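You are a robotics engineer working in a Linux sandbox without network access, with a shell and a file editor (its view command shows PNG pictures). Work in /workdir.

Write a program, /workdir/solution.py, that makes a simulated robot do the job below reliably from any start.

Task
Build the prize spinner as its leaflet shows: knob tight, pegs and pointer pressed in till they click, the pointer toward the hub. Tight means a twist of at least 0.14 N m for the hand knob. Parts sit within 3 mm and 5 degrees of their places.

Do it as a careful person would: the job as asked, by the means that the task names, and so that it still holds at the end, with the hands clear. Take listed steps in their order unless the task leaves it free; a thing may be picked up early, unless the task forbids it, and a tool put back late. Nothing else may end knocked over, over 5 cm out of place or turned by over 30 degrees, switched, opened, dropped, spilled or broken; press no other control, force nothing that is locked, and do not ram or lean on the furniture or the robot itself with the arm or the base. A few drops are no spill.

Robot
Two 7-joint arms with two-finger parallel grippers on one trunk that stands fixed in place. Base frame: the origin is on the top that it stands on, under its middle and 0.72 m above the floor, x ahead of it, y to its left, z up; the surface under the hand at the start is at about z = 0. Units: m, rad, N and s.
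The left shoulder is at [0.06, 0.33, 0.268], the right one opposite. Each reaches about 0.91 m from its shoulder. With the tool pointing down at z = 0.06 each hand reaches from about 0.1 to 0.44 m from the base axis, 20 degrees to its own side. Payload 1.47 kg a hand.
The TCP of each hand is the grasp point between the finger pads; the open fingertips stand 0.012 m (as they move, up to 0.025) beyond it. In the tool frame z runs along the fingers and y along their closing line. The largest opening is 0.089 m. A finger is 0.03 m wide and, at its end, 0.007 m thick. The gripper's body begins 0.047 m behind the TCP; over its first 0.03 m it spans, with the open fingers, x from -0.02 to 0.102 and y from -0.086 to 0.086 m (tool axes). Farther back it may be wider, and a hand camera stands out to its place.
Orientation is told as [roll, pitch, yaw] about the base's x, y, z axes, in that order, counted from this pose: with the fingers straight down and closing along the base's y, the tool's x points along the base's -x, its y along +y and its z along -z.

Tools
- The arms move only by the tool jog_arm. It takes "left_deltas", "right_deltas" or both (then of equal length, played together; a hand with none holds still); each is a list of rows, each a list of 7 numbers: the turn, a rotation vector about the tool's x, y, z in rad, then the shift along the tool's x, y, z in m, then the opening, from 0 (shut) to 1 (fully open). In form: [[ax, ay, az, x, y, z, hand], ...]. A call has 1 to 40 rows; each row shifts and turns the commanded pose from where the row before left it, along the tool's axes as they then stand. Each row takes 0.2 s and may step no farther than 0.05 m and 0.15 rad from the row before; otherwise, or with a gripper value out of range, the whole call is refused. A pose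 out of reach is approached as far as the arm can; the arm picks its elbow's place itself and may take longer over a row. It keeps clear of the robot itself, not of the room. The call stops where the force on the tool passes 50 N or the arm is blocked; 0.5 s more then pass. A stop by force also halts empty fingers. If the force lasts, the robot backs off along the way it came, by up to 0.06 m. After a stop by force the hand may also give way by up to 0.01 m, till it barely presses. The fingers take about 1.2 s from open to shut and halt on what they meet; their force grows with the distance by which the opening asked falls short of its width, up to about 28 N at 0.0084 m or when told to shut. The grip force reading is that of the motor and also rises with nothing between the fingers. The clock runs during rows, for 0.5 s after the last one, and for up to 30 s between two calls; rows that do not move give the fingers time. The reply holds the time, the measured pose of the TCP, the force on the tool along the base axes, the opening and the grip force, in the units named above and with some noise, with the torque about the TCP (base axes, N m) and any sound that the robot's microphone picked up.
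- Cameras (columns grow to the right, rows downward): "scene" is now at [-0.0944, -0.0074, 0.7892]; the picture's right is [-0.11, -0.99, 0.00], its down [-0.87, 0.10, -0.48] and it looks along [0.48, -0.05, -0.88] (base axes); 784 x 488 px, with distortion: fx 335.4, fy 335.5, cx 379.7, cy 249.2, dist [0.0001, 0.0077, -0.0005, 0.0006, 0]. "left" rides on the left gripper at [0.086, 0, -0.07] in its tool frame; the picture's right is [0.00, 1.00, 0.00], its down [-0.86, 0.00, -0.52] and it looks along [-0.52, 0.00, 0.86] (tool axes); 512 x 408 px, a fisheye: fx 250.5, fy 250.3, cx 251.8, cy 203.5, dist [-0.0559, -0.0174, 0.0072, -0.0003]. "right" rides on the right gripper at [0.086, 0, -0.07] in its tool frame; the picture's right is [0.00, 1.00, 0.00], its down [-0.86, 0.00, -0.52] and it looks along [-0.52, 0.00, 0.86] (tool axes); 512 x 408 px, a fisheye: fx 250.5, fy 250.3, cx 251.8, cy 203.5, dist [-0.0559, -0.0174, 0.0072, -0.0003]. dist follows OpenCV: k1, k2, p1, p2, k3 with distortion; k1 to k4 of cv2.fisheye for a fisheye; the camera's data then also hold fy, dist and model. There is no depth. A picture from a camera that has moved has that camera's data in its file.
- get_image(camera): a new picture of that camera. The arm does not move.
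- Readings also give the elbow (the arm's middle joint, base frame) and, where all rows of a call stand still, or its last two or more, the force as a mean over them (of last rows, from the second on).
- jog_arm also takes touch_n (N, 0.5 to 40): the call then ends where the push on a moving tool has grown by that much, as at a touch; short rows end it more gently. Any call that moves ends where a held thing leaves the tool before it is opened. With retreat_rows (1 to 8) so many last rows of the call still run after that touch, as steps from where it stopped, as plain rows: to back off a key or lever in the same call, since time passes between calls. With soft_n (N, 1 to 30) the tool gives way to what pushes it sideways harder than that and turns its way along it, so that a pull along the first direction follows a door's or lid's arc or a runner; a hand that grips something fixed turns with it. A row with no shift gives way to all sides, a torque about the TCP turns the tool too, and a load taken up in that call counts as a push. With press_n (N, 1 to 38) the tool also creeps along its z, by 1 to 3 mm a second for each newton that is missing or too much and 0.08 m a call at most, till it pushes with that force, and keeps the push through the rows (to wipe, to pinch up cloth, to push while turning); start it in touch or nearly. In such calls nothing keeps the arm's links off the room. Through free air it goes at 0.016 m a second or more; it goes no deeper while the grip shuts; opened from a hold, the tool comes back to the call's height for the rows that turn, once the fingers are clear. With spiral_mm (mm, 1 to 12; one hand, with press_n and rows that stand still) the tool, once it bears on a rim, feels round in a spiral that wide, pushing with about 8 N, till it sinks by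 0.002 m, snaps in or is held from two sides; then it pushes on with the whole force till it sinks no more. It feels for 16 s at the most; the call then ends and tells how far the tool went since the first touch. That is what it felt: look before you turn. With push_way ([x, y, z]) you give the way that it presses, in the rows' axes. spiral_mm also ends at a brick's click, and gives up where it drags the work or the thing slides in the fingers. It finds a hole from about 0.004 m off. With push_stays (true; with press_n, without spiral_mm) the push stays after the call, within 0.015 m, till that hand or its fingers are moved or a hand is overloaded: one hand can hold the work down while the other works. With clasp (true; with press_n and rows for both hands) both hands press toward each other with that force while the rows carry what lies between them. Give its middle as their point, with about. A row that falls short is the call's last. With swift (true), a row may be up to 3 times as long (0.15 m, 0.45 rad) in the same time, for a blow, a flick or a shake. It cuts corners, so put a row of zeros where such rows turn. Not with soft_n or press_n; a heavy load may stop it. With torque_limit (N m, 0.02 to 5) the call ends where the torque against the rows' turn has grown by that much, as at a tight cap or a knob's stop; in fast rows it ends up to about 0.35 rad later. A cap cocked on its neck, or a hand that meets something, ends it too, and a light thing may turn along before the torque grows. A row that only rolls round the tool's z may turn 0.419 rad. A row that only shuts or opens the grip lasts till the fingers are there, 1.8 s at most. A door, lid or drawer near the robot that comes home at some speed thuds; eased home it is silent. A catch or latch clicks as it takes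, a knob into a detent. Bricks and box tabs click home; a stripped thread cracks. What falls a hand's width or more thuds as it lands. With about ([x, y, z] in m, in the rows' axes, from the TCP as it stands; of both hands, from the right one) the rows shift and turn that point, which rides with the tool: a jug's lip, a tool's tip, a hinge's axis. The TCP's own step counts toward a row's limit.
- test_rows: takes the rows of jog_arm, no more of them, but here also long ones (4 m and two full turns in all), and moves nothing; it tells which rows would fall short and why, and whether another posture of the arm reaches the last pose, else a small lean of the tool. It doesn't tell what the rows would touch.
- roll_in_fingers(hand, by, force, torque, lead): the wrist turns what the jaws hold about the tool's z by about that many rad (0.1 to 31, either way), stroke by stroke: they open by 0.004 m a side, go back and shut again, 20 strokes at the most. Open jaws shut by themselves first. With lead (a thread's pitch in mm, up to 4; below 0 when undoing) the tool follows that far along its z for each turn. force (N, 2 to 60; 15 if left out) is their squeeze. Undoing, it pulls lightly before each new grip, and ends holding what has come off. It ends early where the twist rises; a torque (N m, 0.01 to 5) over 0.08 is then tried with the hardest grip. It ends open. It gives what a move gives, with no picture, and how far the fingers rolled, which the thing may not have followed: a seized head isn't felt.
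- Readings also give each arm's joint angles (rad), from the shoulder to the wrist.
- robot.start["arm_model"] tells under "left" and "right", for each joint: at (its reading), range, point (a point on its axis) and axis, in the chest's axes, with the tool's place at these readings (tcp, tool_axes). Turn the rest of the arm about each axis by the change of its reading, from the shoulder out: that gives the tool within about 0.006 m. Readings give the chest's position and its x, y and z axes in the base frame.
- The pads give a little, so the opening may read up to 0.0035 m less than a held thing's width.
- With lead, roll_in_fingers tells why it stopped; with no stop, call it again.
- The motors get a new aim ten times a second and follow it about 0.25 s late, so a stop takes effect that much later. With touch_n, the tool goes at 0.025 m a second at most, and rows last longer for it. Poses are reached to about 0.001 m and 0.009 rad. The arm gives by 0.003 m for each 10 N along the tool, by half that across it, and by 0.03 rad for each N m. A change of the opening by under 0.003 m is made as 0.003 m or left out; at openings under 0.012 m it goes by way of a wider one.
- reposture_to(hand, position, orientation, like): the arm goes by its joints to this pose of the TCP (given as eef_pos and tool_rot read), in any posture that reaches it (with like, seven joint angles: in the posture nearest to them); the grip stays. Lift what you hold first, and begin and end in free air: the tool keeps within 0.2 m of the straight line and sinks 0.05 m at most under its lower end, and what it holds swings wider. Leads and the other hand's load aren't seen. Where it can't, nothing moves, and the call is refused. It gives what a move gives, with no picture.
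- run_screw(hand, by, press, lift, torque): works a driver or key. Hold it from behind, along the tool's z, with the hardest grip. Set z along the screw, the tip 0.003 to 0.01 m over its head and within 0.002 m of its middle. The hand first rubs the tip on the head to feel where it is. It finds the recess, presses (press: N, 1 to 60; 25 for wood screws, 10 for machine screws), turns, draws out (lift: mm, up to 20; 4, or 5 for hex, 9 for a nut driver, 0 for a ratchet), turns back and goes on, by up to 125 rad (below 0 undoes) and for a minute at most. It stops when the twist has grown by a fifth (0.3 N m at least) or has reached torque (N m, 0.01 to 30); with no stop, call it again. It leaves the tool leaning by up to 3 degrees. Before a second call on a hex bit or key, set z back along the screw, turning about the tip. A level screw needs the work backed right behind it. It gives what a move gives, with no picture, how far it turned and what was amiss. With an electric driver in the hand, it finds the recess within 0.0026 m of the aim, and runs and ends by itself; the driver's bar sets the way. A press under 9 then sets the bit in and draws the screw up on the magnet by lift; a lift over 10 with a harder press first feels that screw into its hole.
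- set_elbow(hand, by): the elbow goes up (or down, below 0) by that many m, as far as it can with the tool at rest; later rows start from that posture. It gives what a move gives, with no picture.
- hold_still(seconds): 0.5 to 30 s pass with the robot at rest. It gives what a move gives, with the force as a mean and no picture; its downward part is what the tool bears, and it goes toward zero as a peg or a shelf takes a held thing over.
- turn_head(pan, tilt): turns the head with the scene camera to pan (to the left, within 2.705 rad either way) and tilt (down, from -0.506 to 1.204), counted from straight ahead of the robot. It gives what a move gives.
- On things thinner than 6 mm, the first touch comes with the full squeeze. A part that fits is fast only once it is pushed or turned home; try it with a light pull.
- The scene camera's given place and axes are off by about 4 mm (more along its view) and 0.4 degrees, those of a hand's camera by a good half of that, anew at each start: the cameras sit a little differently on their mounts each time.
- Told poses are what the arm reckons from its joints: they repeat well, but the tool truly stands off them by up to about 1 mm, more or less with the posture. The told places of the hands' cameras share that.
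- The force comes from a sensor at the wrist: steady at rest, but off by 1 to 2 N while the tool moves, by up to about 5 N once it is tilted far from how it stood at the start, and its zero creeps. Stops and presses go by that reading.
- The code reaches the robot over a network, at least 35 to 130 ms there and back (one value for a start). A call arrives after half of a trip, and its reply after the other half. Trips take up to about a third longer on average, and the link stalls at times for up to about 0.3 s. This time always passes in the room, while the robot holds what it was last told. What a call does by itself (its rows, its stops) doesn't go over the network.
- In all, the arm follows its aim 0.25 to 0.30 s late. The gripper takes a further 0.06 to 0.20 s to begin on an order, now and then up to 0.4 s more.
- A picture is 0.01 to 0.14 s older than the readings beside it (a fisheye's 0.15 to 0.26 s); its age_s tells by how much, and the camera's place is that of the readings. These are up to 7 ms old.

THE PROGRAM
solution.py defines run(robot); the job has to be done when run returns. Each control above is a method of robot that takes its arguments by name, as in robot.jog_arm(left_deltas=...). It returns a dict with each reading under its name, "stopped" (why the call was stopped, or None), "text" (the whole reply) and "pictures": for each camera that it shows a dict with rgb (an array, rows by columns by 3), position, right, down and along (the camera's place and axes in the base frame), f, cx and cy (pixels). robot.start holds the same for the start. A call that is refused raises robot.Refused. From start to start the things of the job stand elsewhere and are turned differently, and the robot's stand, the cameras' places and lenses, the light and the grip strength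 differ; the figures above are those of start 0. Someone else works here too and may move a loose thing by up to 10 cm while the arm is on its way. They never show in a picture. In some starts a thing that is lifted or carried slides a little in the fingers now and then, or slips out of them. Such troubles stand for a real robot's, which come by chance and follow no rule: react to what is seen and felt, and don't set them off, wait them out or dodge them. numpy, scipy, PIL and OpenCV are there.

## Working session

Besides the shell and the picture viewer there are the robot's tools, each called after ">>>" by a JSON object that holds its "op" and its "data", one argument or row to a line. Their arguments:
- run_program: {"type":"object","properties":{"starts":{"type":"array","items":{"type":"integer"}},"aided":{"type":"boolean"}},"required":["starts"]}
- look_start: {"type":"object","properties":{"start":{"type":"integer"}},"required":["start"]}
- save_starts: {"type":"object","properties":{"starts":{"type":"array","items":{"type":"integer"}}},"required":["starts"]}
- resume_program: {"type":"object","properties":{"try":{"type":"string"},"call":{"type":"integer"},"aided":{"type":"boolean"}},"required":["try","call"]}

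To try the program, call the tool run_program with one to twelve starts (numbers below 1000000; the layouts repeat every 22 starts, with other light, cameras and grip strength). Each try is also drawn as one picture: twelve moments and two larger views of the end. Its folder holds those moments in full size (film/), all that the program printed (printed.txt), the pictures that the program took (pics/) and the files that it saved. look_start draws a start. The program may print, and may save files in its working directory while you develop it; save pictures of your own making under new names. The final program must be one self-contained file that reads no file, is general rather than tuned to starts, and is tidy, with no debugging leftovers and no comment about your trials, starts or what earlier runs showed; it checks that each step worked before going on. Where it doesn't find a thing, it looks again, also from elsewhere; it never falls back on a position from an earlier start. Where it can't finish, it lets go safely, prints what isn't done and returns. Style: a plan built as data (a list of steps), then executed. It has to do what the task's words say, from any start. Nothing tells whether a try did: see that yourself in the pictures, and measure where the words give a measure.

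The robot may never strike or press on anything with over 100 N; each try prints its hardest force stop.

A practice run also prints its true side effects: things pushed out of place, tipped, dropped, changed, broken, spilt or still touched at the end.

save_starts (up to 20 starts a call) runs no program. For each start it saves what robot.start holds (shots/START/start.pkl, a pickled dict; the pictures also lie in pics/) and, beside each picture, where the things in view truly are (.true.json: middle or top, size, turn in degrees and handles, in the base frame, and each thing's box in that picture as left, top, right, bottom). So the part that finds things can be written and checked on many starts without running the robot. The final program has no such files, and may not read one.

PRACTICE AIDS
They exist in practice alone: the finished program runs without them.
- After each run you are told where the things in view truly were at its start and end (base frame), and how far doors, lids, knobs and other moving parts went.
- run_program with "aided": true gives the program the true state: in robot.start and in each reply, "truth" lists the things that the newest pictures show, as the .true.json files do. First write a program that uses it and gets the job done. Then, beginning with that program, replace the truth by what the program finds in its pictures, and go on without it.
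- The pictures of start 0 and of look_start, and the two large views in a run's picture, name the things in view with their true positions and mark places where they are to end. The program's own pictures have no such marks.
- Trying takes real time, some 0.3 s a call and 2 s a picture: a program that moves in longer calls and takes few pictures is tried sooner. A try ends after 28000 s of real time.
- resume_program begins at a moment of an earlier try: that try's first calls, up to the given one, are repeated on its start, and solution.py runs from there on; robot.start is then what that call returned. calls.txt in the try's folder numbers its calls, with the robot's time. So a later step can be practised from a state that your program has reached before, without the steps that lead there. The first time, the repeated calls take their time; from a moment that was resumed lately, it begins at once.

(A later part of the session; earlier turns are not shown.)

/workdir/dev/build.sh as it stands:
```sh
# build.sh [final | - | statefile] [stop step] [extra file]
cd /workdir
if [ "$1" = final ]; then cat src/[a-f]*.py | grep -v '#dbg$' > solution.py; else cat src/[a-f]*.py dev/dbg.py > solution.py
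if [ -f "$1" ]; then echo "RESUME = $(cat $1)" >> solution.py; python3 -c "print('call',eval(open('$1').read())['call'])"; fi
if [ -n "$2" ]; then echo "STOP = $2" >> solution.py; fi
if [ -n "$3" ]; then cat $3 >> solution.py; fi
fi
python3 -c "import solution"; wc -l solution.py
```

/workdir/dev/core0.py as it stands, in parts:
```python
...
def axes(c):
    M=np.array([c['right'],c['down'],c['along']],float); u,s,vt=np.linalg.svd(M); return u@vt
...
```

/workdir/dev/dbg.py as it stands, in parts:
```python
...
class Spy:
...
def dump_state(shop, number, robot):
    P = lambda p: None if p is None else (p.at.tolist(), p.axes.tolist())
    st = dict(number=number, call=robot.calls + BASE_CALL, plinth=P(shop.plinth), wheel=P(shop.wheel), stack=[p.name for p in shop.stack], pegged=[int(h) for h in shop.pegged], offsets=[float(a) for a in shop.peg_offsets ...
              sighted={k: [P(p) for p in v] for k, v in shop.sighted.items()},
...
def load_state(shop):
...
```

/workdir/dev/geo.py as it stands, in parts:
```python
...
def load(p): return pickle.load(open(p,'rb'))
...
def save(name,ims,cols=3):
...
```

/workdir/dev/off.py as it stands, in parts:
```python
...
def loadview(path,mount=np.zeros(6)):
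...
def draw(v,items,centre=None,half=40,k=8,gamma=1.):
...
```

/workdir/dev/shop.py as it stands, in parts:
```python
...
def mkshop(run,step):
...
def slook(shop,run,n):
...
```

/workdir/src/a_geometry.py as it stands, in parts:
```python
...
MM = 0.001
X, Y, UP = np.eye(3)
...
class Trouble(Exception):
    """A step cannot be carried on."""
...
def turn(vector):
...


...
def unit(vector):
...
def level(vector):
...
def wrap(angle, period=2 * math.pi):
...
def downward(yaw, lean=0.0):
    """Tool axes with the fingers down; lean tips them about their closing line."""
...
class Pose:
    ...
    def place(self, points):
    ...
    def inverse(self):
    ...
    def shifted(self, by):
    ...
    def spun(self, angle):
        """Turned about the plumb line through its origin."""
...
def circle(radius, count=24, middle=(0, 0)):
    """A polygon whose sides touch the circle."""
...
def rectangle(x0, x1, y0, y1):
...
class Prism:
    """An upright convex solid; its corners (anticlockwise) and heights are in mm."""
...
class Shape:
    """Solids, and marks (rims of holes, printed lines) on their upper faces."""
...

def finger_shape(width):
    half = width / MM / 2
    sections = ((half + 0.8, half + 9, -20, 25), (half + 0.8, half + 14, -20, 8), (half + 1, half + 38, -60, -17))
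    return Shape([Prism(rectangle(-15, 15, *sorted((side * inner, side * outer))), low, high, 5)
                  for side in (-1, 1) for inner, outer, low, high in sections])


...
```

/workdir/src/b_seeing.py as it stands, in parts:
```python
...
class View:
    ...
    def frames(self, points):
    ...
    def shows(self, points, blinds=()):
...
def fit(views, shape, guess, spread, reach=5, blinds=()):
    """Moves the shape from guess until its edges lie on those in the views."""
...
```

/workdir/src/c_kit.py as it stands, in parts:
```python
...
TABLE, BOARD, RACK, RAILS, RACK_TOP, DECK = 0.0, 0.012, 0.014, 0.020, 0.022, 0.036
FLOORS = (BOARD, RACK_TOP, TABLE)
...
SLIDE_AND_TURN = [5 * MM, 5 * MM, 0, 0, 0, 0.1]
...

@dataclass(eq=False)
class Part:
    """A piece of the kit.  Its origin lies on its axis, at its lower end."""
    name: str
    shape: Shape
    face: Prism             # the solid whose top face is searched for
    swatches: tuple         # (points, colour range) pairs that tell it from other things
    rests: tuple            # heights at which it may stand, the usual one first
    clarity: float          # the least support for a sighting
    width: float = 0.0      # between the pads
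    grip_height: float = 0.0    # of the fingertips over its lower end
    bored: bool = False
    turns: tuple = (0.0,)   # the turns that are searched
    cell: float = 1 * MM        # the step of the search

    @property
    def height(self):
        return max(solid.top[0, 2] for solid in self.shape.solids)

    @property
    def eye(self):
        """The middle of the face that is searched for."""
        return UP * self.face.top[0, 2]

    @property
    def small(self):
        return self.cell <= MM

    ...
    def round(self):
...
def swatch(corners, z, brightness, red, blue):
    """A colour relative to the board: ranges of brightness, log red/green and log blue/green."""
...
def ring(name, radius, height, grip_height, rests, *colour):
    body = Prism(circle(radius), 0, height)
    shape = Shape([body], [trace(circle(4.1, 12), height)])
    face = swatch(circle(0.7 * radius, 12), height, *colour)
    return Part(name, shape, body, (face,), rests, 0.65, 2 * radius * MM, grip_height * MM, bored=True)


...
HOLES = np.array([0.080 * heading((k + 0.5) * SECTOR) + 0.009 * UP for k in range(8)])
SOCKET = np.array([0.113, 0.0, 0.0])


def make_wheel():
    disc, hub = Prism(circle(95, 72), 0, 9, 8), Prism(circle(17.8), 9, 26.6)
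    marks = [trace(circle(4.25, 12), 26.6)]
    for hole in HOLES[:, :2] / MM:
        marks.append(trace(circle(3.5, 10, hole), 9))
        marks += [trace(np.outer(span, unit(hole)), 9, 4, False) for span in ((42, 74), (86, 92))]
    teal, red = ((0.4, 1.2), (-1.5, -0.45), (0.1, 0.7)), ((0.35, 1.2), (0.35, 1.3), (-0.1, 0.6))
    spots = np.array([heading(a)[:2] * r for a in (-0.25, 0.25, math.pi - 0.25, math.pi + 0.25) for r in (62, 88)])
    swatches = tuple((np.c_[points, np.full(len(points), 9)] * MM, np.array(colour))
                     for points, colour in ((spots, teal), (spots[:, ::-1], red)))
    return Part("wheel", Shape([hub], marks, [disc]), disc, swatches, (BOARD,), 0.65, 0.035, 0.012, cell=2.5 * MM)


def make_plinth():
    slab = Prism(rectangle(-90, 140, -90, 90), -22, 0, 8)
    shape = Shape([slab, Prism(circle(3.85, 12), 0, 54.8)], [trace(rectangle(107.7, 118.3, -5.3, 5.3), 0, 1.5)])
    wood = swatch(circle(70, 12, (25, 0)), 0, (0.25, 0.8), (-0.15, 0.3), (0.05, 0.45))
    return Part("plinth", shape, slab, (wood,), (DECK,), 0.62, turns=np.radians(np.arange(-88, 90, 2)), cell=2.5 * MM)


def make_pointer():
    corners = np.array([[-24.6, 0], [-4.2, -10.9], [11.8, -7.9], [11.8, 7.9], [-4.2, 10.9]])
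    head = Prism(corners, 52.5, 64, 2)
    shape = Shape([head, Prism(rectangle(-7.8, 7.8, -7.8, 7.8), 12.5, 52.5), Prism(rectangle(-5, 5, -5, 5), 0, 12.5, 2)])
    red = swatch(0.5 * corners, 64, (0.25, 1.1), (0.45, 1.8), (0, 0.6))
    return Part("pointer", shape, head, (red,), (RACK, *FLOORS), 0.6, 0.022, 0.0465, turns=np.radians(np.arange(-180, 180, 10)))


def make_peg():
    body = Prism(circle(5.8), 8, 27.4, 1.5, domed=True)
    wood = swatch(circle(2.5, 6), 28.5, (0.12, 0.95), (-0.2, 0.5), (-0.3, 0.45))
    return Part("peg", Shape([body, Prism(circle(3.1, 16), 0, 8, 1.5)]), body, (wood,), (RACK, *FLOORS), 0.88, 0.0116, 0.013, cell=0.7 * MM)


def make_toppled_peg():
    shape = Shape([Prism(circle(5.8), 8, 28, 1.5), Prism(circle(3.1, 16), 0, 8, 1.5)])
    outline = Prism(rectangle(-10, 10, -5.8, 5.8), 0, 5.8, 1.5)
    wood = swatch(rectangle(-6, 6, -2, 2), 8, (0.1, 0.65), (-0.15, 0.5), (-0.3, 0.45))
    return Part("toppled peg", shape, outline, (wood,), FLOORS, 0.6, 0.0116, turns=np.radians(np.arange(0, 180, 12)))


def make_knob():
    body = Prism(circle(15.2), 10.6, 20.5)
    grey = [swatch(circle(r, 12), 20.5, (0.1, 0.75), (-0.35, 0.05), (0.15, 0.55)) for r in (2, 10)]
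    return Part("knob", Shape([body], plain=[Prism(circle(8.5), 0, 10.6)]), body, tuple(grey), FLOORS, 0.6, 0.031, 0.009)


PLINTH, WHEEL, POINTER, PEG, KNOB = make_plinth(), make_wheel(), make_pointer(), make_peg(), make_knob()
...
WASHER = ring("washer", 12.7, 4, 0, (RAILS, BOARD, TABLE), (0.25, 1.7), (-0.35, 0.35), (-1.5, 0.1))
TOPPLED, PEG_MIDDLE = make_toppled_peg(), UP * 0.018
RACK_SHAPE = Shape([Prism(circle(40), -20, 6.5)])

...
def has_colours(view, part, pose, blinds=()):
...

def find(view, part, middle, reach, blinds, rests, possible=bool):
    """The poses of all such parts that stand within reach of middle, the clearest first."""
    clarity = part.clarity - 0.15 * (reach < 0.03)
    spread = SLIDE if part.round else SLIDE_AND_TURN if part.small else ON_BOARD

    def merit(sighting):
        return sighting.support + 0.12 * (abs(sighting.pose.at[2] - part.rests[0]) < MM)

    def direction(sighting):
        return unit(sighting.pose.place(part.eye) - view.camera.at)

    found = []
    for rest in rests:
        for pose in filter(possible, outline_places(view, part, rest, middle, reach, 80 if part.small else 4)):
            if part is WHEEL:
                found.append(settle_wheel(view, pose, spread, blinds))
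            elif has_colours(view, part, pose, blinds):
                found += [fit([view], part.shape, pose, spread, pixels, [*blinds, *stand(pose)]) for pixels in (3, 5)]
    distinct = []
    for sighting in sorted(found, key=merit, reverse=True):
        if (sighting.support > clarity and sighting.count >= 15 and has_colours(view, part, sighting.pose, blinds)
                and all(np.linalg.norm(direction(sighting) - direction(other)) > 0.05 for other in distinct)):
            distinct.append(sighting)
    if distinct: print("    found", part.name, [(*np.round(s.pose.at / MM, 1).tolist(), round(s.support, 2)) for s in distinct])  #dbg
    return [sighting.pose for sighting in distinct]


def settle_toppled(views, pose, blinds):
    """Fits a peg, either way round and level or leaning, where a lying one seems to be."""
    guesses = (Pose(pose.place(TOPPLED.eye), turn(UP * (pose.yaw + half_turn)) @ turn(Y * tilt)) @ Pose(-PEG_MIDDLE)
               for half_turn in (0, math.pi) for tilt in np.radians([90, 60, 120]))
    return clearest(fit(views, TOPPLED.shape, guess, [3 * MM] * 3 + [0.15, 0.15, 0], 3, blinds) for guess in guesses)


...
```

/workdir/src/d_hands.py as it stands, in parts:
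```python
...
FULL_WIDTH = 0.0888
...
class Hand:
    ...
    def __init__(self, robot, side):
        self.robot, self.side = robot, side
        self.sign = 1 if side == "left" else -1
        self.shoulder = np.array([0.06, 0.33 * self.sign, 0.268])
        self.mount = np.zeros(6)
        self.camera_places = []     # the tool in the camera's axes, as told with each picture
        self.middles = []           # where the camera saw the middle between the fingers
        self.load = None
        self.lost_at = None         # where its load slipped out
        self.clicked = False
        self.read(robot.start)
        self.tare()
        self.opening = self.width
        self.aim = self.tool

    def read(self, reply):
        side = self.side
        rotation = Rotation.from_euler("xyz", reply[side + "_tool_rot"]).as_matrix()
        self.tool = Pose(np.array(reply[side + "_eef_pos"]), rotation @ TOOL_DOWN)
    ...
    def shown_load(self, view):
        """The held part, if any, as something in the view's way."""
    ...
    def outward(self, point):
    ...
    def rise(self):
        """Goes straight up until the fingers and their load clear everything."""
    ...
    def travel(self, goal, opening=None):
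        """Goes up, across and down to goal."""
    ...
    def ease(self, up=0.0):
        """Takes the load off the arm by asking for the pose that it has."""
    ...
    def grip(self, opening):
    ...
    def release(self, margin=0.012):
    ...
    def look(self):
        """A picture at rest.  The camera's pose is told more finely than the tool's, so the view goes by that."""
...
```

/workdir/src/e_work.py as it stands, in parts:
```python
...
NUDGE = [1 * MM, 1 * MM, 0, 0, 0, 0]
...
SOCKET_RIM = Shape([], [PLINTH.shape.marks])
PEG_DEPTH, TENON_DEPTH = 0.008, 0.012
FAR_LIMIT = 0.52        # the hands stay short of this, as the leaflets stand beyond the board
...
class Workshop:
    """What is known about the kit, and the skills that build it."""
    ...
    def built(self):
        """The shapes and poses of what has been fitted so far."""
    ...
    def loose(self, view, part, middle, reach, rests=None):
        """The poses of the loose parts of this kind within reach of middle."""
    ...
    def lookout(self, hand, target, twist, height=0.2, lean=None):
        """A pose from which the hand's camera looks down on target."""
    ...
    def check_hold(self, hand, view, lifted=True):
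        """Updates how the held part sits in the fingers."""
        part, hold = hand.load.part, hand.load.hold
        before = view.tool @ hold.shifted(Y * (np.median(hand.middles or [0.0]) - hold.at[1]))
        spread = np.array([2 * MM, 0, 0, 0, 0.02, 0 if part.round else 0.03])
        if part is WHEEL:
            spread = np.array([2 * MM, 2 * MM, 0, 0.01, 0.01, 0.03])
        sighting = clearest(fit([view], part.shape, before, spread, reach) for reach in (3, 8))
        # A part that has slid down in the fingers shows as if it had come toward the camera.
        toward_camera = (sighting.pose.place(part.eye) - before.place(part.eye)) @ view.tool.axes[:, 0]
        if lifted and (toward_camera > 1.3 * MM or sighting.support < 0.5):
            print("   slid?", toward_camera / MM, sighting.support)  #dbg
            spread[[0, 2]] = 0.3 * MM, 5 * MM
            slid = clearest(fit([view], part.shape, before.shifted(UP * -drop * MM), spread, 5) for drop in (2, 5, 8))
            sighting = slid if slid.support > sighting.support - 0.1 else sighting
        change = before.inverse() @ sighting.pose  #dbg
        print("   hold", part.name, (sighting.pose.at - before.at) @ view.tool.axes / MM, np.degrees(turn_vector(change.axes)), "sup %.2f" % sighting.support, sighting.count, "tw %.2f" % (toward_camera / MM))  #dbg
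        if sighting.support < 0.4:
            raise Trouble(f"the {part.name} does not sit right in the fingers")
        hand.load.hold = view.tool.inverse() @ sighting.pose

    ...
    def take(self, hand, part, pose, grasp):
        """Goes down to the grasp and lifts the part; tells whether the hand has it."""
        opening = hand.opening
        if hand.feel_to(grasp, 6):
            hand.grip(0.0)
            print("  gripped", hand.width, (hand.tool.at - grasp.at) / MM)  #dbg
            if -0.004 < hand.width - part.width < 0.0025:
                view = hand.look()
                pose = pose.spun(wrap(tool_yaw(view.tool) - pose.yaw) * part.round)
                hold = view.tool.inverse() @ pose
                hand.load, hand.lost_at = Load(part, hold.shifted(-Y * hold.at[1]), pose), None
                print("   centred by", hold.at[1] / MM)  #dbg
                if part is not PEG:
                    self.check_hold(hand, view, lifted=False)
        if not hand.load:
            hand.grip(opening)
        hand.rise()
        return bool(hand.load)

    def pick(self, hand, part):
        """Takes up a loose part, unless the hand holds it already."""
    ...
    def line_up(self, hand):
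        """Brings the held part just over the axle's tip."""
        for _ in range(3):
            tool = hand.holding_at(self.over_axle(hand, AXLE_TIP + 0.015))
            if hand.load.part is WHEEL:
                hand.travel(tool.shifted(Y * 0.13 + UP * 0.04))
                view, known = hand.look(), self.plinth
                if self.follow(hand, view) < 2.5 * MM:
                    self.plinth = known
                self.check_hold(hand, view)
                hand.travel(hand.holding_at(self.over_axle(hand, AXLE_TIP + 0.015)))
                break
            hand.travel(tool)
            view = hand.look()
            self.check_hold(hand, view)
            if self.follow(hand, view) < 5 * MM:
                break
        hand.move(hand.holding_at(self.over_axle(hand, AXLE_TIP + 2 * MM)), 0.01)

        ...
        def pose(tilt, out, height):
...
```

View /workdir/runs/039_start6/film.png

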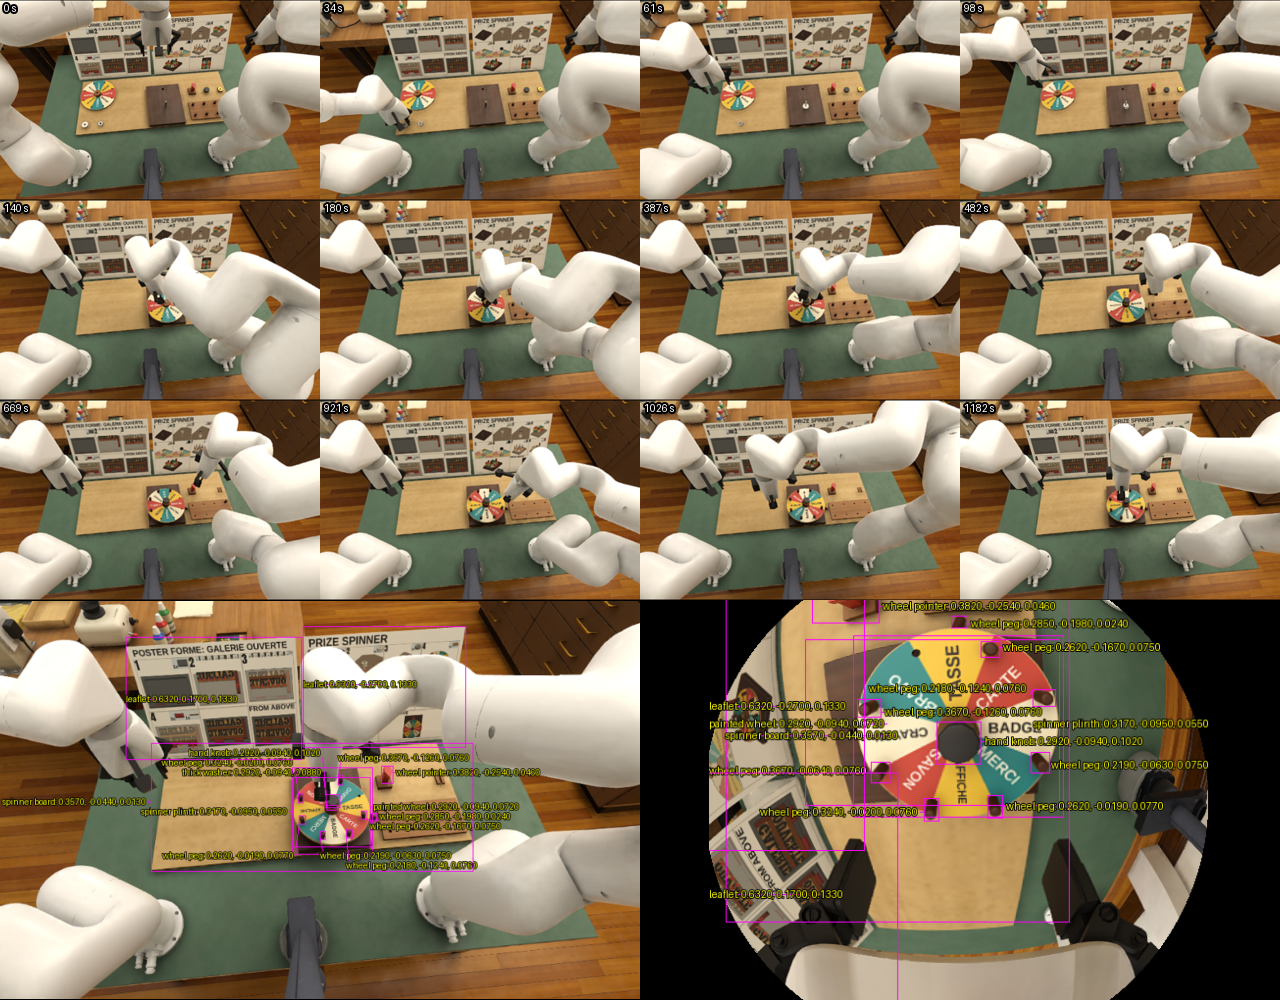

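```bash
cd /workdir && cp -r src src_v4 && python3 - <<'EOF'
import re
def sub(f,a,b):
    s=open(f).read(); assert s.count(a)==1,(f,a,s.count(a)); open(f,'w').write(s.replace(a,b))
sub('src/d_hands.py','''            self.aim = self.tool
        raise Trouble(f"the {self.side} hand cannot reach''','''            self.aim = self.tool
            if np.linalg.norm(error) > 5 * MM:
                self.ease()
                break
        raise Trouble(f"the {self.side} hand cannot reach''')
sub('src/e_work.py','''        spread = np.array([2 * MM, 0, 0, 0, 0.02, 0 if part.round else 0.03])
''','''        spread = np.array([2 * MM, 0, 0, 0, 0.02 * part.round, 0])
''')
sub('src/e_work.py','''                if part is not PEG:
                    self.check_hold''','''                if part not in (PEG, POINTER):
                    self.check_hold''')
sub('src/e_work.py','''        self.check_hold(hand, view)
        blinds = self.built() + hand.shown_load(view)
        plinth''','''        self.check_hold(hand, view)
        tenon = fit([view], TENON, view.tool @ hand.load.hold, NUDGE, 3)
        print("   tenon", (tenon.pose.at - (view.tool @ hand.load.hold).at) / MM, tenon.support)  #dbg
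        if tenon.support > 0.5:
            hand.load.hold = view.tool.inverse() @ tenon.pose
        blinds = self.built() + hand.shown_load(view)
        plinth''')
sub('src/e_work.py','''PEG_DEPTH, TENON_DEPTH''','''TENON = Shape([Prism(rectangle(-5, 5, -5, 5), 0, 12.5, 1.5), Prism(rectangle(-7.8, 7.8, -7.8, 7.8), 12.5, 30, 2)],
              plain=POINTER.shape.solids[:2])
PEG_DEPTH, TENON_DEPTH''')
EOF
python3 - <<'EOF'
import pickle,glob
p,r,tr=pickle.load(open(glob.glob('/workdir/runs/039_start6/look094_*.pkl')[0],'rb'))
for t in tr:
    if 'peg' in t['name'] and t['tilt']>20 or 'board' in t['name'] or 'pointer' in t['name']: print(t)
EOF
cat dev/x7.py; cat dev/e_top.py | head -40
```

```text
{'name': 'wheel peg', 'centre': [0.285, -0.198, 0.024], 'size': [0.012, 0.012, 0.03], 'yaw': -49.0, 'tilt': 122, 'foot_top_z': [0.009, 0.039]}
{'name': 'wheel pointer', 'centre': [0.382, -0.254, 0.046], 'size': [0.022, 0.037, 0.064], 'yaw': -90.0, 'tilt': 0, 'foot_top_z': [0.014, 0.078]}
{'name': 'spinner board', 'centre': [0.357, -0.044, 0.013], 'size': [0.8, 0.32, 0.026], 'yaw': -90.0, 'tilt': 0, 'foot_top_z': [0.0, 0.026]}
exec(open('/workdir/dev/shop.py').read())
ims=[]
for run,n in (('039_start6',49),('039_start6',91),('039_start6',92),('039_start6',94),('039_start6',99),('038_start0',92),('038_start0',93),('039_start5',39),('039_start7',39)):
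    step=max(k for k in range(27) if glob.glob(f'runs/{run}/state{k:02d}.txt') and eval(open(f'runs/{run}/state{k:02d}.txt').read())['call']<{49:222,39:190}.get(n,9999)) 
    shop=mkshop(run,step); v=slook(shop,run,n); t=time.time()
    f=find_toppled(v,v.camera.at,.22,shop.built(),[BOARD,RACK_TOP,*shop.tops()])
    print(run,n,'%.1fs'%(time.time()-t),[p for p in tr(v,'peg') if p[3]>20])
    for s in f[:5]: print('   ',s.pose.place(UP*.015)/MM,'tilt %.0f dir %.0f sup %.2f'%(np.degrees(s.pose.tilt),np.degrees(bearing(s.pose.axes[:,2])),s.support),s.count, colours(v,s.pose.place(PEG_MIDDLE)[None]))
    if f: ims.append(draw(v,[(TOPPLED.shape,f[0].pose)],f[0].pose.place(PEG_MIDDLE),25,6,.7))
save('v/p8.png',ims,5)
def try_hole(self, hand, mouth):
    outward = unit(level(mouth - self.wheel.at)); along = np.cross(UP, outward)
    target = mouth + along * (-0.4*MM)
    def pose(tilt, out, height):
        return self.over_hole(hand, target + (outward * out + UP * height) * MM, tilt)
    hand.move(pose(PEG_TILT, -1.5, 3), 0.01)
    idle = hand.force[2]
    hand.jog([pose(PEG_TILT, -1.5, height) for height in (1.5, 0, -1.2)])
    offset = (hand.carried.at - mouth) @ along
    hand.jog([pose(PEG_TILT, out, -2) for out in (-1.5, -0.9, -0.3, 0.3, 0.9, 0.9)]
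             + [pose(tilt, out, height) for tilt, out, height in np.linspace([PEG_TILT, 0.9, -2], [ROCKING, 0.3, -3.6], 6)[1:]])
    log=[]
    def rec(tag=''):
        log.append('%s%.1f/%.1f%s'%(tag,(mouth[2]-hand.carried.at[2])/MM,hand.force[2]-idle,' SNAP' if hand.clicked else ''))
        state['clicked'] |= hand.clicked
        return hand.force[2]-idle
    state={'clicked':False}
    depths, forces = [mouth[2] - hand.carried.at[2]], [hand.force[2] - idle]; rec()
    hit=False
    for height, force in hand.push(hand.load.hold.at, target + outward * 0.3 * MM, idle):
        rec(); depths.append(mouth[2] - height); forces.append(max(force, forces[-1]))
        firm = max(2.5, forces[0])
        if force > firm + 2:
            softness = (depths[-1] - np.interp(firm, forces, depths)) / (force - firm)
            if softness < (0.2 if force > 6 else 0.1) * MM: break
            if force > 6: hit=True; break
    print('TRY %.2f'%(offset/MM), 'HIT' if hit else 'miss', ' '.join(log)); log.clear()
    if not hit: return False
    def step(mm,tag=''):
        hand.jog([hand.aim.shifted(-UP*mm*MM - 0.15*mm*MM*heading(hand.outward(mouth)))]); return rec(tag)
    def to(F):
        for i in range(12):
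            if step(0.8)>F or state['clicked']: break
    def about(vs,tag):
        p=Pose(hand.carried.at+UP*2*MM); arm=p.inverse()@hand.aim
        hand.jog([Pose(p.at,turn(v))@arm for v in vs]); rec(tag+':')
    k=len(self.pegged)
    to([8,9,10,8,8,9,10,7][k])
    if k in (3,4,5): about([UP*a for a in (.1,0,-.1,0)],'spin')
    if state['clicked']: print('EXP',k,' '.join(log)); return True
```

```bash
cd /workdir && cat > dev/e_mess.py <<'EOF'
def _run(robot):
    robot = Spy(robot); shop = Workshop(robot); load_state(shop); hand = shop.hands['right']
    P = shop.plinth
    rng = np.random.default_rng(SEED)
    spots = [(0.17,-0.12,.012),(0.125,-0.04,.036),(-0.03,-0.107,.03),(0.02,-0.055,.068),(0.165,-0.25,.012),(0.045,-0.28,.02),(-0.03,-0.235,.022),(0.02,-0.11,.03)]
    for x,y,z in spots[:COUNT]:
        shop.pick(hand, PEG)
        at = level(P.place(np.array([x,y,0.]))) + UP*(z+0.012)
        if -0.12<y<-0.1 and x<.1: at[2] = 0.075
        yaw = hand.outward(at)+rng.uniform(0.9,2.2)
        tool = Pose(at, downward(yaw, 0.65)); tool = tool.shifted(at - (tool@hand.load.hold).at)
        try:
            hand.travel(tool); hand.release(0.02); hand.rise()
        except Trouble as t:
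            print(t); hand.load=None; hand.grip(.04); hand.rise()
        hand.lost_at=None
    for x,y in ((0.28,-0.2),(0.3,-0.3),(0.4,-0.22),(0.4,-0.33),(0.33,-0.12)):
        for tw,h in ((0.6,0.2),(1.5,0.18)):
            hand.travel(shop.lookout(hand,np.array([x,y,0.]),tw,h), FULL_WIDTH); hand.look()
    print([(t['centre'],t['tilt'],t['yaw']) for t in robot.truth if 'peg' in t['name']])
    dump_state(shop, 40, robot)
EOF
(echo "SEED=1; COUNT=8"; cat dev/e_mess.py) > /tmp/e.py; sh dev/build.sh runs/039_start0/state08.txt 99 /tmp/e.py
```

```text
call 169
1636 solution.py
```

>>> {"op": "resume_program", "data": {
  "try": "039_start0",
  "call": 169,
  "aided": true
}}

```text
start 0: the program ran to its end; ended at 636 s after 140 calls; force stops 0; side effects: none; picture: runs/040_start0/film.png
truly, at the start (base frame, m): spinner plinth middle [0.304, -0.084, 0.055], turned -91.0 degrees; axle collar middle [0.233, 0.322, 0.019], turned -91.0 degrees; thrust bearing middle [0.232, 0.247, 0.017], turned -91.0 degrees; thick washer middle [0.366, -0.402, 0.022], turned -91.0 degrees; painted wheel middle [0.405, 0.268, 0.026], turned -91.0 degrees; wheel peg middle [0.222, -0.228, 0.029], turned -1.0 degrees; wheel peg middle [0.222, -0.286, 0.029], turned -1.0 degrees; wheel peg middle [0.221, -0.344, 0.029], turned -1.0 degrees; wheel peg middle [0.221, -0.402, 0.029], turned -1.0 degrees; wheel peg middle [0.282, -0.228, 0.029], turned -1.0 degrees; wheel peg middle [0.282, -0.286, 0.029], turned -1.0 degrees; wheel peg middle [0.281, -0.344, 0.029], turned -1.0 degrees; wheel peg middle [0.281, -0.402, 0.029], turned -1.0 degrees; hand knob middle [0.367, -0.324, 0.023], turned -1.0 degrees; wheel pointer middle [0.366, -0.244, 0.046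], turned -91.0 degrees; spinner board middle [0.344, -0.034, 0.013], turned -91.0 degrees
truly, at the end (base frame, m): spinner plinth middle [0.304, -0.084, 0.055], turned -91.0 degrees; axle collar middle [0.279, -0.084, 0.043], turned -106.0 degrees; thrust bearing middle [0.279, -0.084, 0.054], turned -84.0 degrees; thick washer middle [0.279, -0.084, 0.088], turned -145.0 degrees; painted wheel middle [0.279, -0.084, 0.072], turned -90.0 degrees; wheel peg middle [0.328, -0.343, 0.018], turned -13.0 degrees; wheel peg middle [0.244, -0.19, 0.018], turned -2.0 degrees; wheel peg middle [0.27, -0.136, 0.074], turned 78.0 degrees; wheel peg middle [0.278, -0.194, 0.018], turned 24.0 degrees; wheel peg middle [0.258, -0.297, 0.028], turned -161.0 degrees; wheel peg middle [0.389, -0.117, 0.042], turned 63.0 degrees; wheel peg middle [0.443, -0.189, 0.018], turned 15.0 degrees; wheel peg middle [0.446, -0.316, 0.018], turned -12.0 degrees; hand knob middle [0.279, -0.084, 0.102], turned 96.0 degrees; wheel pointer middle [0.366, -0.244, 0.046], turned -91.0 degrees; spinner board middle [0.344, -0.034, 0.013], turned -91.0 degrees
```

```bash
cd /workdir && ls runs/040_start0 | grep look | tr '\n' ' '; grep -v '^$' runs/040_start0/printed.txt | grep -E "^[a-z\[]|thud" | cut -c1-700; cat > dev/x9.py <<'EOF'
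exec(open('/workdir/dev/shop.py').read())
run=sys.argv[1]; shop=mkshop(run,40)
fs=sorted(glob.glob(f'runs/{run}/look*.pkl'))[-10:]
ims=[loadview(f,shop.hands['right'].mount).image[:340].astype(np.uint8) for f in fs[:6]]
save('v/p9.png',ims,3)
EOF
python3 dev/x9.py 040_start0
```

```text
look000_right.pkl look001_right.pkl look002_right.pkl look003_right.pkl look004_right.pkl look005_right.pkl look006_right.pkl look007_right.pkl look008_right.pkl look009_right.pkl look010_right.pkl look011_right.pkl look012_right.pkl look013_right.pkl look014_right.pkl look015_right.pkl look016_right.pkl look017_right.pkl look018_right.pkl look019_right.pkl look020_right.pkl look021_right.pkl look022_right.pkl look023_right.pkl look024_right.pkl look025_right.pkl look026_right.pkl look027_right.pkl look028_right.pkl look029_right.pkl look030_right.pkl look031_right.pkl look032_right.pkl look033_right.pkl look034_right.pkl look035_right.pkl look036_right.pkl look037_right.pkl [([0.328, -0.343, 0.018], 90, -13.0), ([0.244, -0.19, 0.018], 90, -2.0), ([0.27, -0.136, 0.074], 90, 78.0), ([0.278, -0.194, 0.018], 90, 24.0), ([0.258, -0.297, 0.028], 90, -161.0), ([0.389, -0.117, 0.042], 90, 63.0), ([0.443, -0.189, 0.018], 90, 15.0), ([0.446, -0.316, 0.018], 90, -12.0)]
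```

View /workdir/v/p9.png

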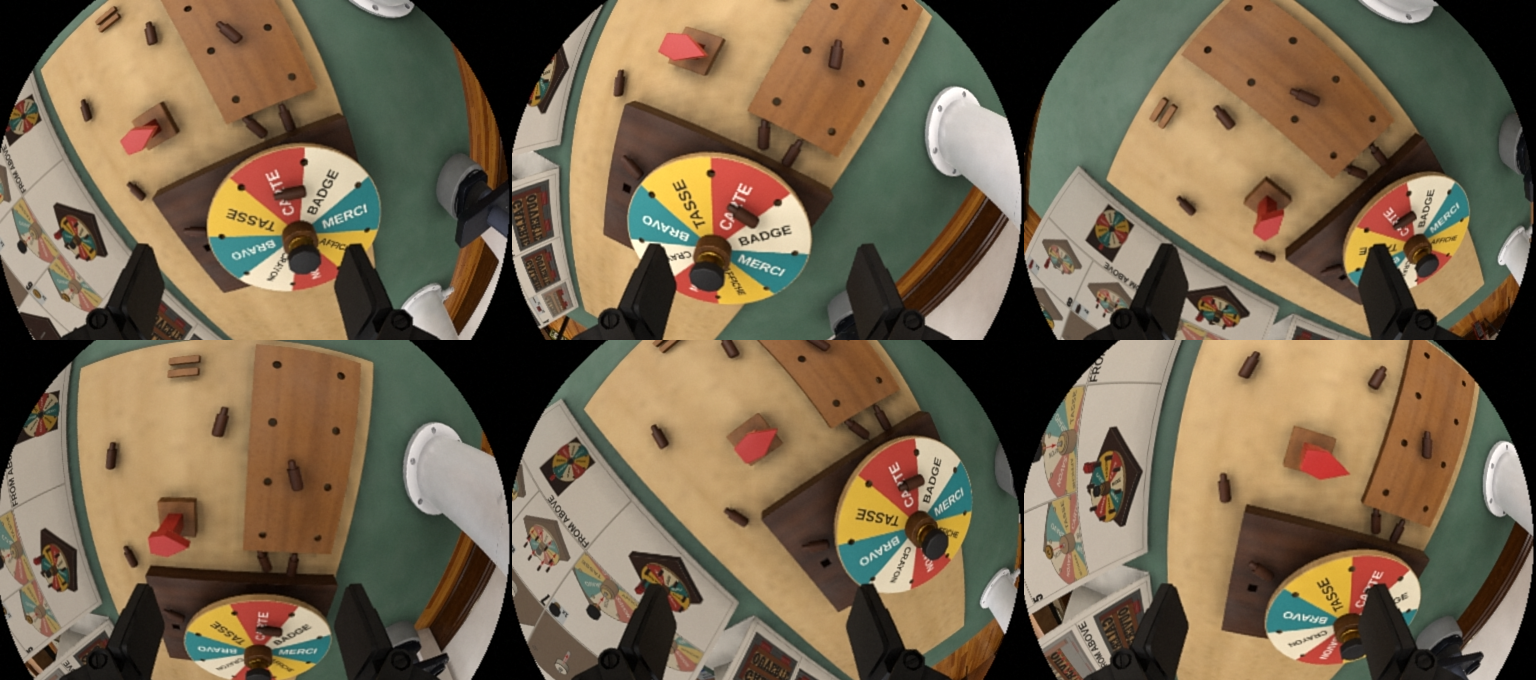

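```bash
cd /workdir && python3 - <<'EOF'
import re
def sub(f,a,b):
    s=open(f).read(); assert s.count(a)==1,(f,a,s.count(a)); open(f,'w').write(s.replace(a,b))
sub('src/a_geometry.py','''def finger_shape(width):''','''@dataclass
class Laid:
    """A shape in another attitude."""
    shape: Shape
    pose: Pose

    def hides(self, points, eye, margin):
        back = self.pose.inverse()
        return self.shape.hides(back.place(points), back.place(eye), margin)

    def edges(self, eye):
        edges = self.shape.edges(self.pose.inverse().place(eye))
        return np.c_[self.pose.place(edges[:, :3]), edges[:, 3:] @ self.pose.axes.T]


def finger_shape(width):''')
s=open('src/c_kit.py').read()
a=s.index('def make_toppled_peg'); b=s.index('def make_knob')
s=s[:a]+'''def make_toppled_peg():
    shape = Laid(Shape([Prism(circle(5.8), 8, 28, 1.5), Prism(circle(3.1, 16), 0, 8, 1.5)]), LYING)
    outline = Prism(rectangle(-10, 10, -5.8, 5.8), 0, 5.8, 1.5)
    wood = swatch(rectangle(-6, 6, -2, 2), 8, (0.08, 0.65), (-0.15, 0.5), (-0.3, 0.45))
    return Part("toppled peg", shape, outline, (wood,), FLOORS, 0.6, 0.0116, 0.0116, turns=np.radians(np.arange(0, 180, 12)))


'''+s[b:]
s=s[:s.index('def settle_toppled')].rstrip()+'\n'
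s=s.replace('''TOPPLED, PEG_MIDDLE = make_toppled_peg(), UP * 0.018
''','''TOPPLED = make_toppled_peg()
''')
s=s.replace('''SOCKET = np.array([0.113, 0.0, 0.0])
''','''SOCKET = np.array([0.113, 0.0, 0.0])
LYING = Pose(np.array([-18, 0, 5.8]) * MM, turn(Y * math.pi / 2))     # a peg on its side, with its head along x
''')
s=s.replace('''    width: float = 0.0      # between the pads
''','''    height: float
    width: float = 0.0      # between the pads
''')
s=s.replace('''    @property
    def height(self):
        return max(solid.top[0, 2] for solid in self.shape.solids)

''','')
s=s.replace('rests, 0.65, 2 * radius * MM','rests, 0.65, height * MM, 2 * radius * MM')
s=s.replace('(BOARD,), 0.65, 0.035,','(BOARD,), 0.65, 0.0266, 0.035,')
s=s.replace('(DECK,), 0.62, turns','(DECK,), 0.62, 0.062, turns')
s=s.replace('0.6, 0.022, 0.0465','0.6, 0.064, 0.022, 0.0465')
s=s.replace('0.88, 0.0116, 0.013','0.88, 0.0274, 0.0116, 0.013')
s=s.replace('FLOORS, 0.6, 0.031, 0.009','FLOORS, 0.6, 0.0205, 0.031, 0.009')
s=s.replace('''def find(view''','''def settle_toppled(views, guess, blinds):
    """Fits a toppled peg, either way round and level or leaning, where one seems to lie."""
    middle = Pose(guess.place(TOPPLED.eye)).spun(guess.yaw)
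    guesses = (middle.spun(angle) @ Pose(np.zeros(3), turn(Y * tilt)) @ Pose(-TOPPLED.eye)
               for angle in (0, math.pi) for tilt in (0, -0.5, 0.5))
    sightings = [fit(views, TOPPLED.shape, pose, [3 * MM, 3 * MM, 3 * MM * (len(views) > 1), 0, 0.1, 0.15], 3, blinds)
                 for pose in guesses]
    return max(sightings, key=lambda sighting: sighting.support - 0.1 * sighting.pose.tilt)


def find(view''')
s=s.replace('''            elif has_colours(view, part, pose, blinds):
''','''            elif not has_colours(view, part, pose, blinds):
                continue
            elif part is TOPPLED:
                found.append(settle_toppled([view], pose, blinds))
            else:
''')
open('src/c_kit.py','w').write(s)
EOF
cat > dev/x7.py <<'EOF'
exec(open('/workdir/dev/shop.py').read())
import io,contextlib
def shopfor(run,n):
    if glob.glob(f'runs/{run}/state40.txt'): return mkshop(run,40)
    step=max(k for k in range(27) if glob.glob(f'runs/{run}/state{k:02d}.txt') and eval(open(f'runs/{run}/state{k:02d}.txt').read())['call']<{49:222,39:190}.get(n,9999)) 
    return mkshop(run,step)
cases=[('040_start0',n) for n in range(28,38)]+[('039_start6',49),('039_start6',91),('039_start6',92),('039_start6',94),('039_start6',99),('038_start0',92),('038_start0',93),('039_start5',39),('039_start7',39)]
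if sys.argv[1:]: cases=[(sys.argv[1],int(n)) for n in sys.argv[2:]]
def one(c):
    run,n=c; shop=shopfor(run,n); v=slook(shop,run,n); t=time.time()
    buf=io.StringIO()
    with contextlib.redirect_stdout(buf): f=shop.loose(v,TOPPLED,v.camera.at,.22)
    sup=[x[3] for x in eval(buf.getvalue().split('toppled peg')[1])] if f else []
    out=[]; T=[t for t in v.truth if 'peg' in t['name']]; seen=set()
    for p,s in zip(f,sup):
        c=p.place(np.array([-.003,0,.0058])); d=[np.linalg.norm(np.cross(unit(np.array(t['centre'])-v.camera.at),c-v.camera.at)) for t in T]; k=int(np.argmin(d))
        if d[k]<.008 and T[k]['tilt']>20:
            seen.add(k); out.append('ok%.2f(%s dz%.0f y%.0f t%.0f/%d)'%(s,np.round((c-T[k]['centre'])[:2]/MM).astype(int),(c-T[k]['centre'])[2]/MM,np.degrees(wrap(p.yaw-np.radians(T[k]['yaw']-90))),np.degrees(p.tilt),abs(T[k]['tilt']-90)))
        else: out.append(('STAND' if d[k]<.01 else 'FALSE')+'%.2f%s'%(s,np.round(c/MM).astype(int)))
    miss=[np.round(np.array(t['centre'])*1000).astype(int).tolist() for k,t in enumerate(T) if t['tilt']>20 and k not in seen and v.shows(np.array([t['centre']])+UP*.006,shop.built())[0]]
    return f'{run} {n} %.1fs '%(time.time()-t)+' '.join(out)+f'  MISS {miss}'
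from multiprocessing import Pool
with Pool(4) as p: print('\n'.join(p.map(one,cases)))
EOF
nproc; python3 dev/x7.py
```

```text
2
040_start0 28 11.4s ok0.95([4 0] dz-2 y-169 t13/0) ok0.93([2 0] dz-0 y-179 t2/0) ok0.92([1 1] dz-0 y180 t1/0) ok0.91([ 1 -3] dz-10 y1 t5/0) ok0.80([1 6] dz-0 y2 t2/0) ok0.78([-2  6] dz-1 y-2 t11/0) FALSE0.73[ 259 -181   17] FALSE0.72[ 363 -230   19] ok0.83([-1  0] dz1 y179 t3/0) FALSE0.67[ 258 -195   18] ok0.78([ 0 -1] dz1 y180 t3/0) FALSE0.63[ 367 -258   28]  MISS []
040_start0 29 10.0s ok0.90([-1 -3] dz-10 y4 t12/0) ok0.88([1 1] dz-0 y-178 t2/0) ok0.82([0 0] dz-1 y178 t9/0) ok0.76([0 0] dz0 y-179 t6/0) FALSE0.73[ 363 -259   17] ok0.82([ 0 -1] dz1 y180 t2/0) FALSE0.68[ 363 -229   17] FALSE0.68[ 258 -181   18] FALSE0.62[ 195 -181   19]  MISS [[389, -117, 42]]
040_start0 30 17.2s ok0.94([1 1] dz-1 y-172 t10/0) ok0.90([2 1] dz-1 y-175 t6/0) ok0.88([2 0] dz-1 y-174 t18/0) ok0.87([0 0] dz-0 y180 t2/0) FALSE0.83[ 257 -183   18] ok0.80([-2  9] dz-12 y-180 t29/0) ok0.86([-1  0] dz0 y-160 t18/0) ok0.79([-2 14] dz-13 y-7 t26/0) FALSE0.65[ 363 -229   19] FALSE0.63[ 370 -255   17] FALSE0.63[ 287 -182   17] FALSE0.61[ 388 -255   19] ok0.61([-6  2] dz1 y-0 t1/0) FALSE0.60[ 345 -255   30]  MISS []
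040_start0 31 14.7s ok0.89([1 0] dz-0 y-180 t0/0) ok0.88([2 1] dz-1 y-175 t9/0) ok0.85([0 4] dz-1 y3 t14/0) ok0.83([-2  6] dz-0 y-2 t2/0) ok0.82([-2  4] dz-11 y-2 t11/0) ok0.82([0 1] dz0 y177 t5/0) ok0.81([ 0 -1] dz0 y-173 t7/0) FALSE0.66[ 368 -255   18] FALSE0.65[ 231 -183   17] FALSE0.65[ 362 -229   19] FALSE0.64[ 291 -193   16] FALSE0.65[ 204 -173    5] FALSE0.63[ 378 -258   27]  MISS [[389, -117, 42]]
040_start0 32 8.5s ok1.00([1 0] dz2 y179 t35/0) ok0.84([1 0] dz-0 y-177 t4/0) ok0.84([ 0 -1] dz-1 y178 t9/0) FALSE0.80[ 258 -182   19] ok0.80([2 1] dz-0 y180 t2/0) ok0.80([0 0] dz-0 y-178 t3/0) FALSE0.75[ 548 -407   17] ok0.83([-7  0] dz1 y2 t1/0) FALSE0.66[ 351 -249   18] FALSE0.63[ 362 -259   18] FALSE0.63[ 566 -208   18] FALSE0.68[ 264 -109   75] FALSE0.67[ 565 -141   28] FALSE0.65[ 363 -224    4]  MISS [[389, -117, 42]]
040_start0 33 13.9s ok0.93([1 0] dz-0 y-180 t0/0) ok0.85([1 1] dz1 y174 t30/0) ok0.84([0 0] dz-0 y-178 t3/0) ok0.82([-7 -2] dz-10 y-3 t0/0) ok0.81([0 1] dz0 y179 t6/0) FALSE0.91[ 603 -160   24] ok0.90([ 7 -4] dz9 y173 t15/0) FALSE0.68[ 567 -131   18] FALSE0.61[ 386 -259   18] FALSE0.67[ 556 -159   17] FALSE0.65[ 361 -259   29] FALSE0.64[ 411 -172   43] FALSE0.63[ 235 -187   26] FALSE0.62[ 287 -211    4]  MISS [[389, -117, 42]]
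040_start0 34 13.1s ok0.93([1 0] dz-1 y-175 t9/0) ok0.91([-1  0] dz-0 y-179 t1/0) ok0.88([ 0 -1] dz-0 y-180 t0/0) ok0.85([-4  4] dz-11 y-3 t10/0) ok0.83([-2  6] dz-0 y-1 t4/0) ok0.81([-3  4] dz-2 y-1 t11/0) ok0.90([-1 -1] dz0 y-168 t10/0) FALSE0.74[ 361 -255   18] FALSE0.70[ 366 -400   18] FALSE0.66[ 350 -232   16] FALSE0.63[ 387 -255   18] FALSE0.63[ 544 -398   28] FALSE0.62[ 205 -190   26] FALSE0.61[ 550 -164   27]  MISS [[389, -117, 42]]
040_start0 35 13.6s ok0.90([1 1] dz0 y179 t5/0) ok0.88([0 0] dz-0 y179 t1/0) ok0.88([-1  6] dz-0 y3 t3/0) ok0.87([0 1] dz-0 y179 t3/0) ok0.97([0 0] dz-0 y1 t0/0) FALSE0.67[ 385 -254   18] FALSE0.65[ 359 -253   16] FALSE0.68[ 578 -191    5] FALSE0.63[ 354 -227    3]  MISS [[389, -117, 42]]
040_start0 36 8.9s ok0.96([1 6] dz0 y-1 t6/0) ok0.94([2 0] dz-2 y-175 t9/0) FALSE0.74[ 362 -234   17] ok0.85([0 7] dz10 y-3 t5/0) ok0.84([ 0 -1] dz1 y-180 t2/0) FALSE0.65[ 421 -168   18] FALSE0.63[ 382 -233   17] FALSE0.60[ 293 -204   17] FALSE0.60[ 357 -252   17] FALSE0.61[ 250 -120   77]  MISS [[389, -117, 42]]
040_start0 37 5.7s ok0.90([0 0] dz-1 y174 t23/0) ok0.82([-4 -6] dz-10 y-0 t0/0) ok0.87([-3  2] dz10 y179 t4/0) ok0.87([-7  1] dz-0 y-1 t33/0) ok0.71([ 1 -5] dz-0 y180 t1/0) FALSE0.69[ 379 -233   18] FALSE0.72[ 359 -232   27] FALSE0.69[ 200 -163   41] FALSE0.64[ 409 -169   44] FALSE0.62[ 290 -206    7] ok0.61([ 5 -1] dz-1 y8 t25/0)  MISS [[389, -117, 42]]
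039_start6 49 5.2s FALSE0.95[197  -1   4] FALSE0.81[ 386 -244   16] FALSE0.68[ 224 -216   18] FALSE0.63[ 435 -181   18] STAND0.72[ 281 -205   27]  MISS []
039_start6 91 13.1s ok0.82([-2  0] dz-9 y36 t34/32) FALSE0.82[ 267 -102   75] FALSE0.69[ 378 -265   17] FALSE0.69[ 379 -238   17] FALSE0.67[ 403 -266   19] FALSE0.64[ 364 -239   19] FALSE0.63[ 208 -192   19] FALSE0.73[ 201 -122   19] FALSE0.61[ 298 -192   18] FALSE0.67[ 436 -160    4]  MISS []
039_start6 92 7.2s ok0.93([ 0 -1] dz5 y28 t32/32) FALSE0.74[ 377 -241   18] FALSE0.72[ 403 -240   19] FALSE0.62[ 435 -176   18] FALSE0.69[403 -91  40] FALSE0.67[396 -19  43]  MISS []
039_start6 94 12.6s ok0.81([-1  2] dz-6 y32 t12/32) FALSE0.75[ 378 -265   17] FALSE0.73[ 378 -245   17] FALSE0.71[ 298 -193   18] FALSE0.62[ 394 -266   16] FALSE0.60[ 209 -190   19] FALSE0.60[ 436 -158   17] FALSE0.71[ 264 -199   28]  MISS []
039_start6 99 6.1s ok0.75([-3 -7] dz-7 y-147 t6/32) FALSE0.74[ 379 -238   17] FALSE0.79[ 394 -239   26] FALSE0.63[ 377 -248   18] FALSE0.65[ 369 -247    4] FALSE0.63[ 414 -180   41] FALSE0.62[401 -95  42]  MISS []
038_start0 92 12.3s ok0.82([0 0] dz-0 y-0 t4/0) FALSE0.70[ 263 -182   18] FALSE0.67[ 362 -230   19] FALSE0.67[ 237 -182   17] FALSE0.65[ 194 -182   19] FALSE0.65[ 363 -256   17] FALSE0.61[ 388 -256   19] FALSE0.64[ 347 -250   26]  MISS []
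038_start0 93 6.7s ok0.87([0 0] dz-2 y-7 t34/0) FALSE0.69[ 363 -260   17] FALSE0.68[ 383 -230   17] FALSE0.63[ 363 -230   17] FALSE0.60[ 199 -182   29]  MISS []
039_start5 39 9.8s STAND0.93[ 225 -217   25] STAND0.89[ 289 -214   25] FALSE0.75[ 368 -217   18] STAND0.83[ 297 -404    3] FALSE0.68[ 369 -241   17] FALSE0.68[ 196 -175   19] FALSE0.67[ 389 -242   17] STAND0.66[ 222 -273   17] FALSE0.64[ 302 -205   19] FALSE0.74[ 197 -161   41] FALSE0.73[ 352 -165   28] FALSE0.72[ 371 -384   27] FALSE0.71[ 404 -164   28] FALSE0.70[ 328 -166   27] STAND0.66[ 293 -335   16] STAND0.62[ 291 -273    5]  MISS []
039_start7 39 9.6s STAND0.88[ 216 -207   16] STAND0.90[ 281 -212   25] STAND0.84[ 211 -267    3] STAND0.77[ 278 -402    3] FALSE0.65[ 361 -246   17] FALSE0.65[ 361 -225   17] FALSE0.62[ 386 -246   19] STAND0.64[ 280 -273   16] STAND0.61[ 211 -334    4] FALSE0.60[ 428 -137    5]  MISS []
```

```bash
cd /workdir && cat > dev/x9.py <<'EOF'
exec(open('/workdir/dev/shop.py').read())
run='040_start0'; shop=mkshop(run,40); ims=[]
for n in (28,31,34,35):
    v=slook(shop,run,n)
    T=sorted([t for t in v.truth if 'peg' in t['name'] and v.frames(np.array([t['centre']]))[0]],key=lambda t:np.linalg.norm(np.array(t['centre'])-v.camera.at))[:6]
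    for t in T:
        p=Pose(np.array(t['centre'])-UP*.0058).spun(np.radians(t['yaw']+90))@Pose(X*.003)
        s=fit([v],TOPPLED.shape,p,SLIDE_AND_TURN,3)
        ims.append(draw(v,[(TOPPLED.shape,s.pose)] if n in (28,34) else [],s.pose.place(TOPPLED.eye),22,6,.6))
        cv2.putText(ims[-1],'%.2f'%s.support,(4,20),0,.7,(255,255,255),2)
save('v/p9.png',ims,6)
EOF
python3 dev/x9.py
```

```text
(no output)
```

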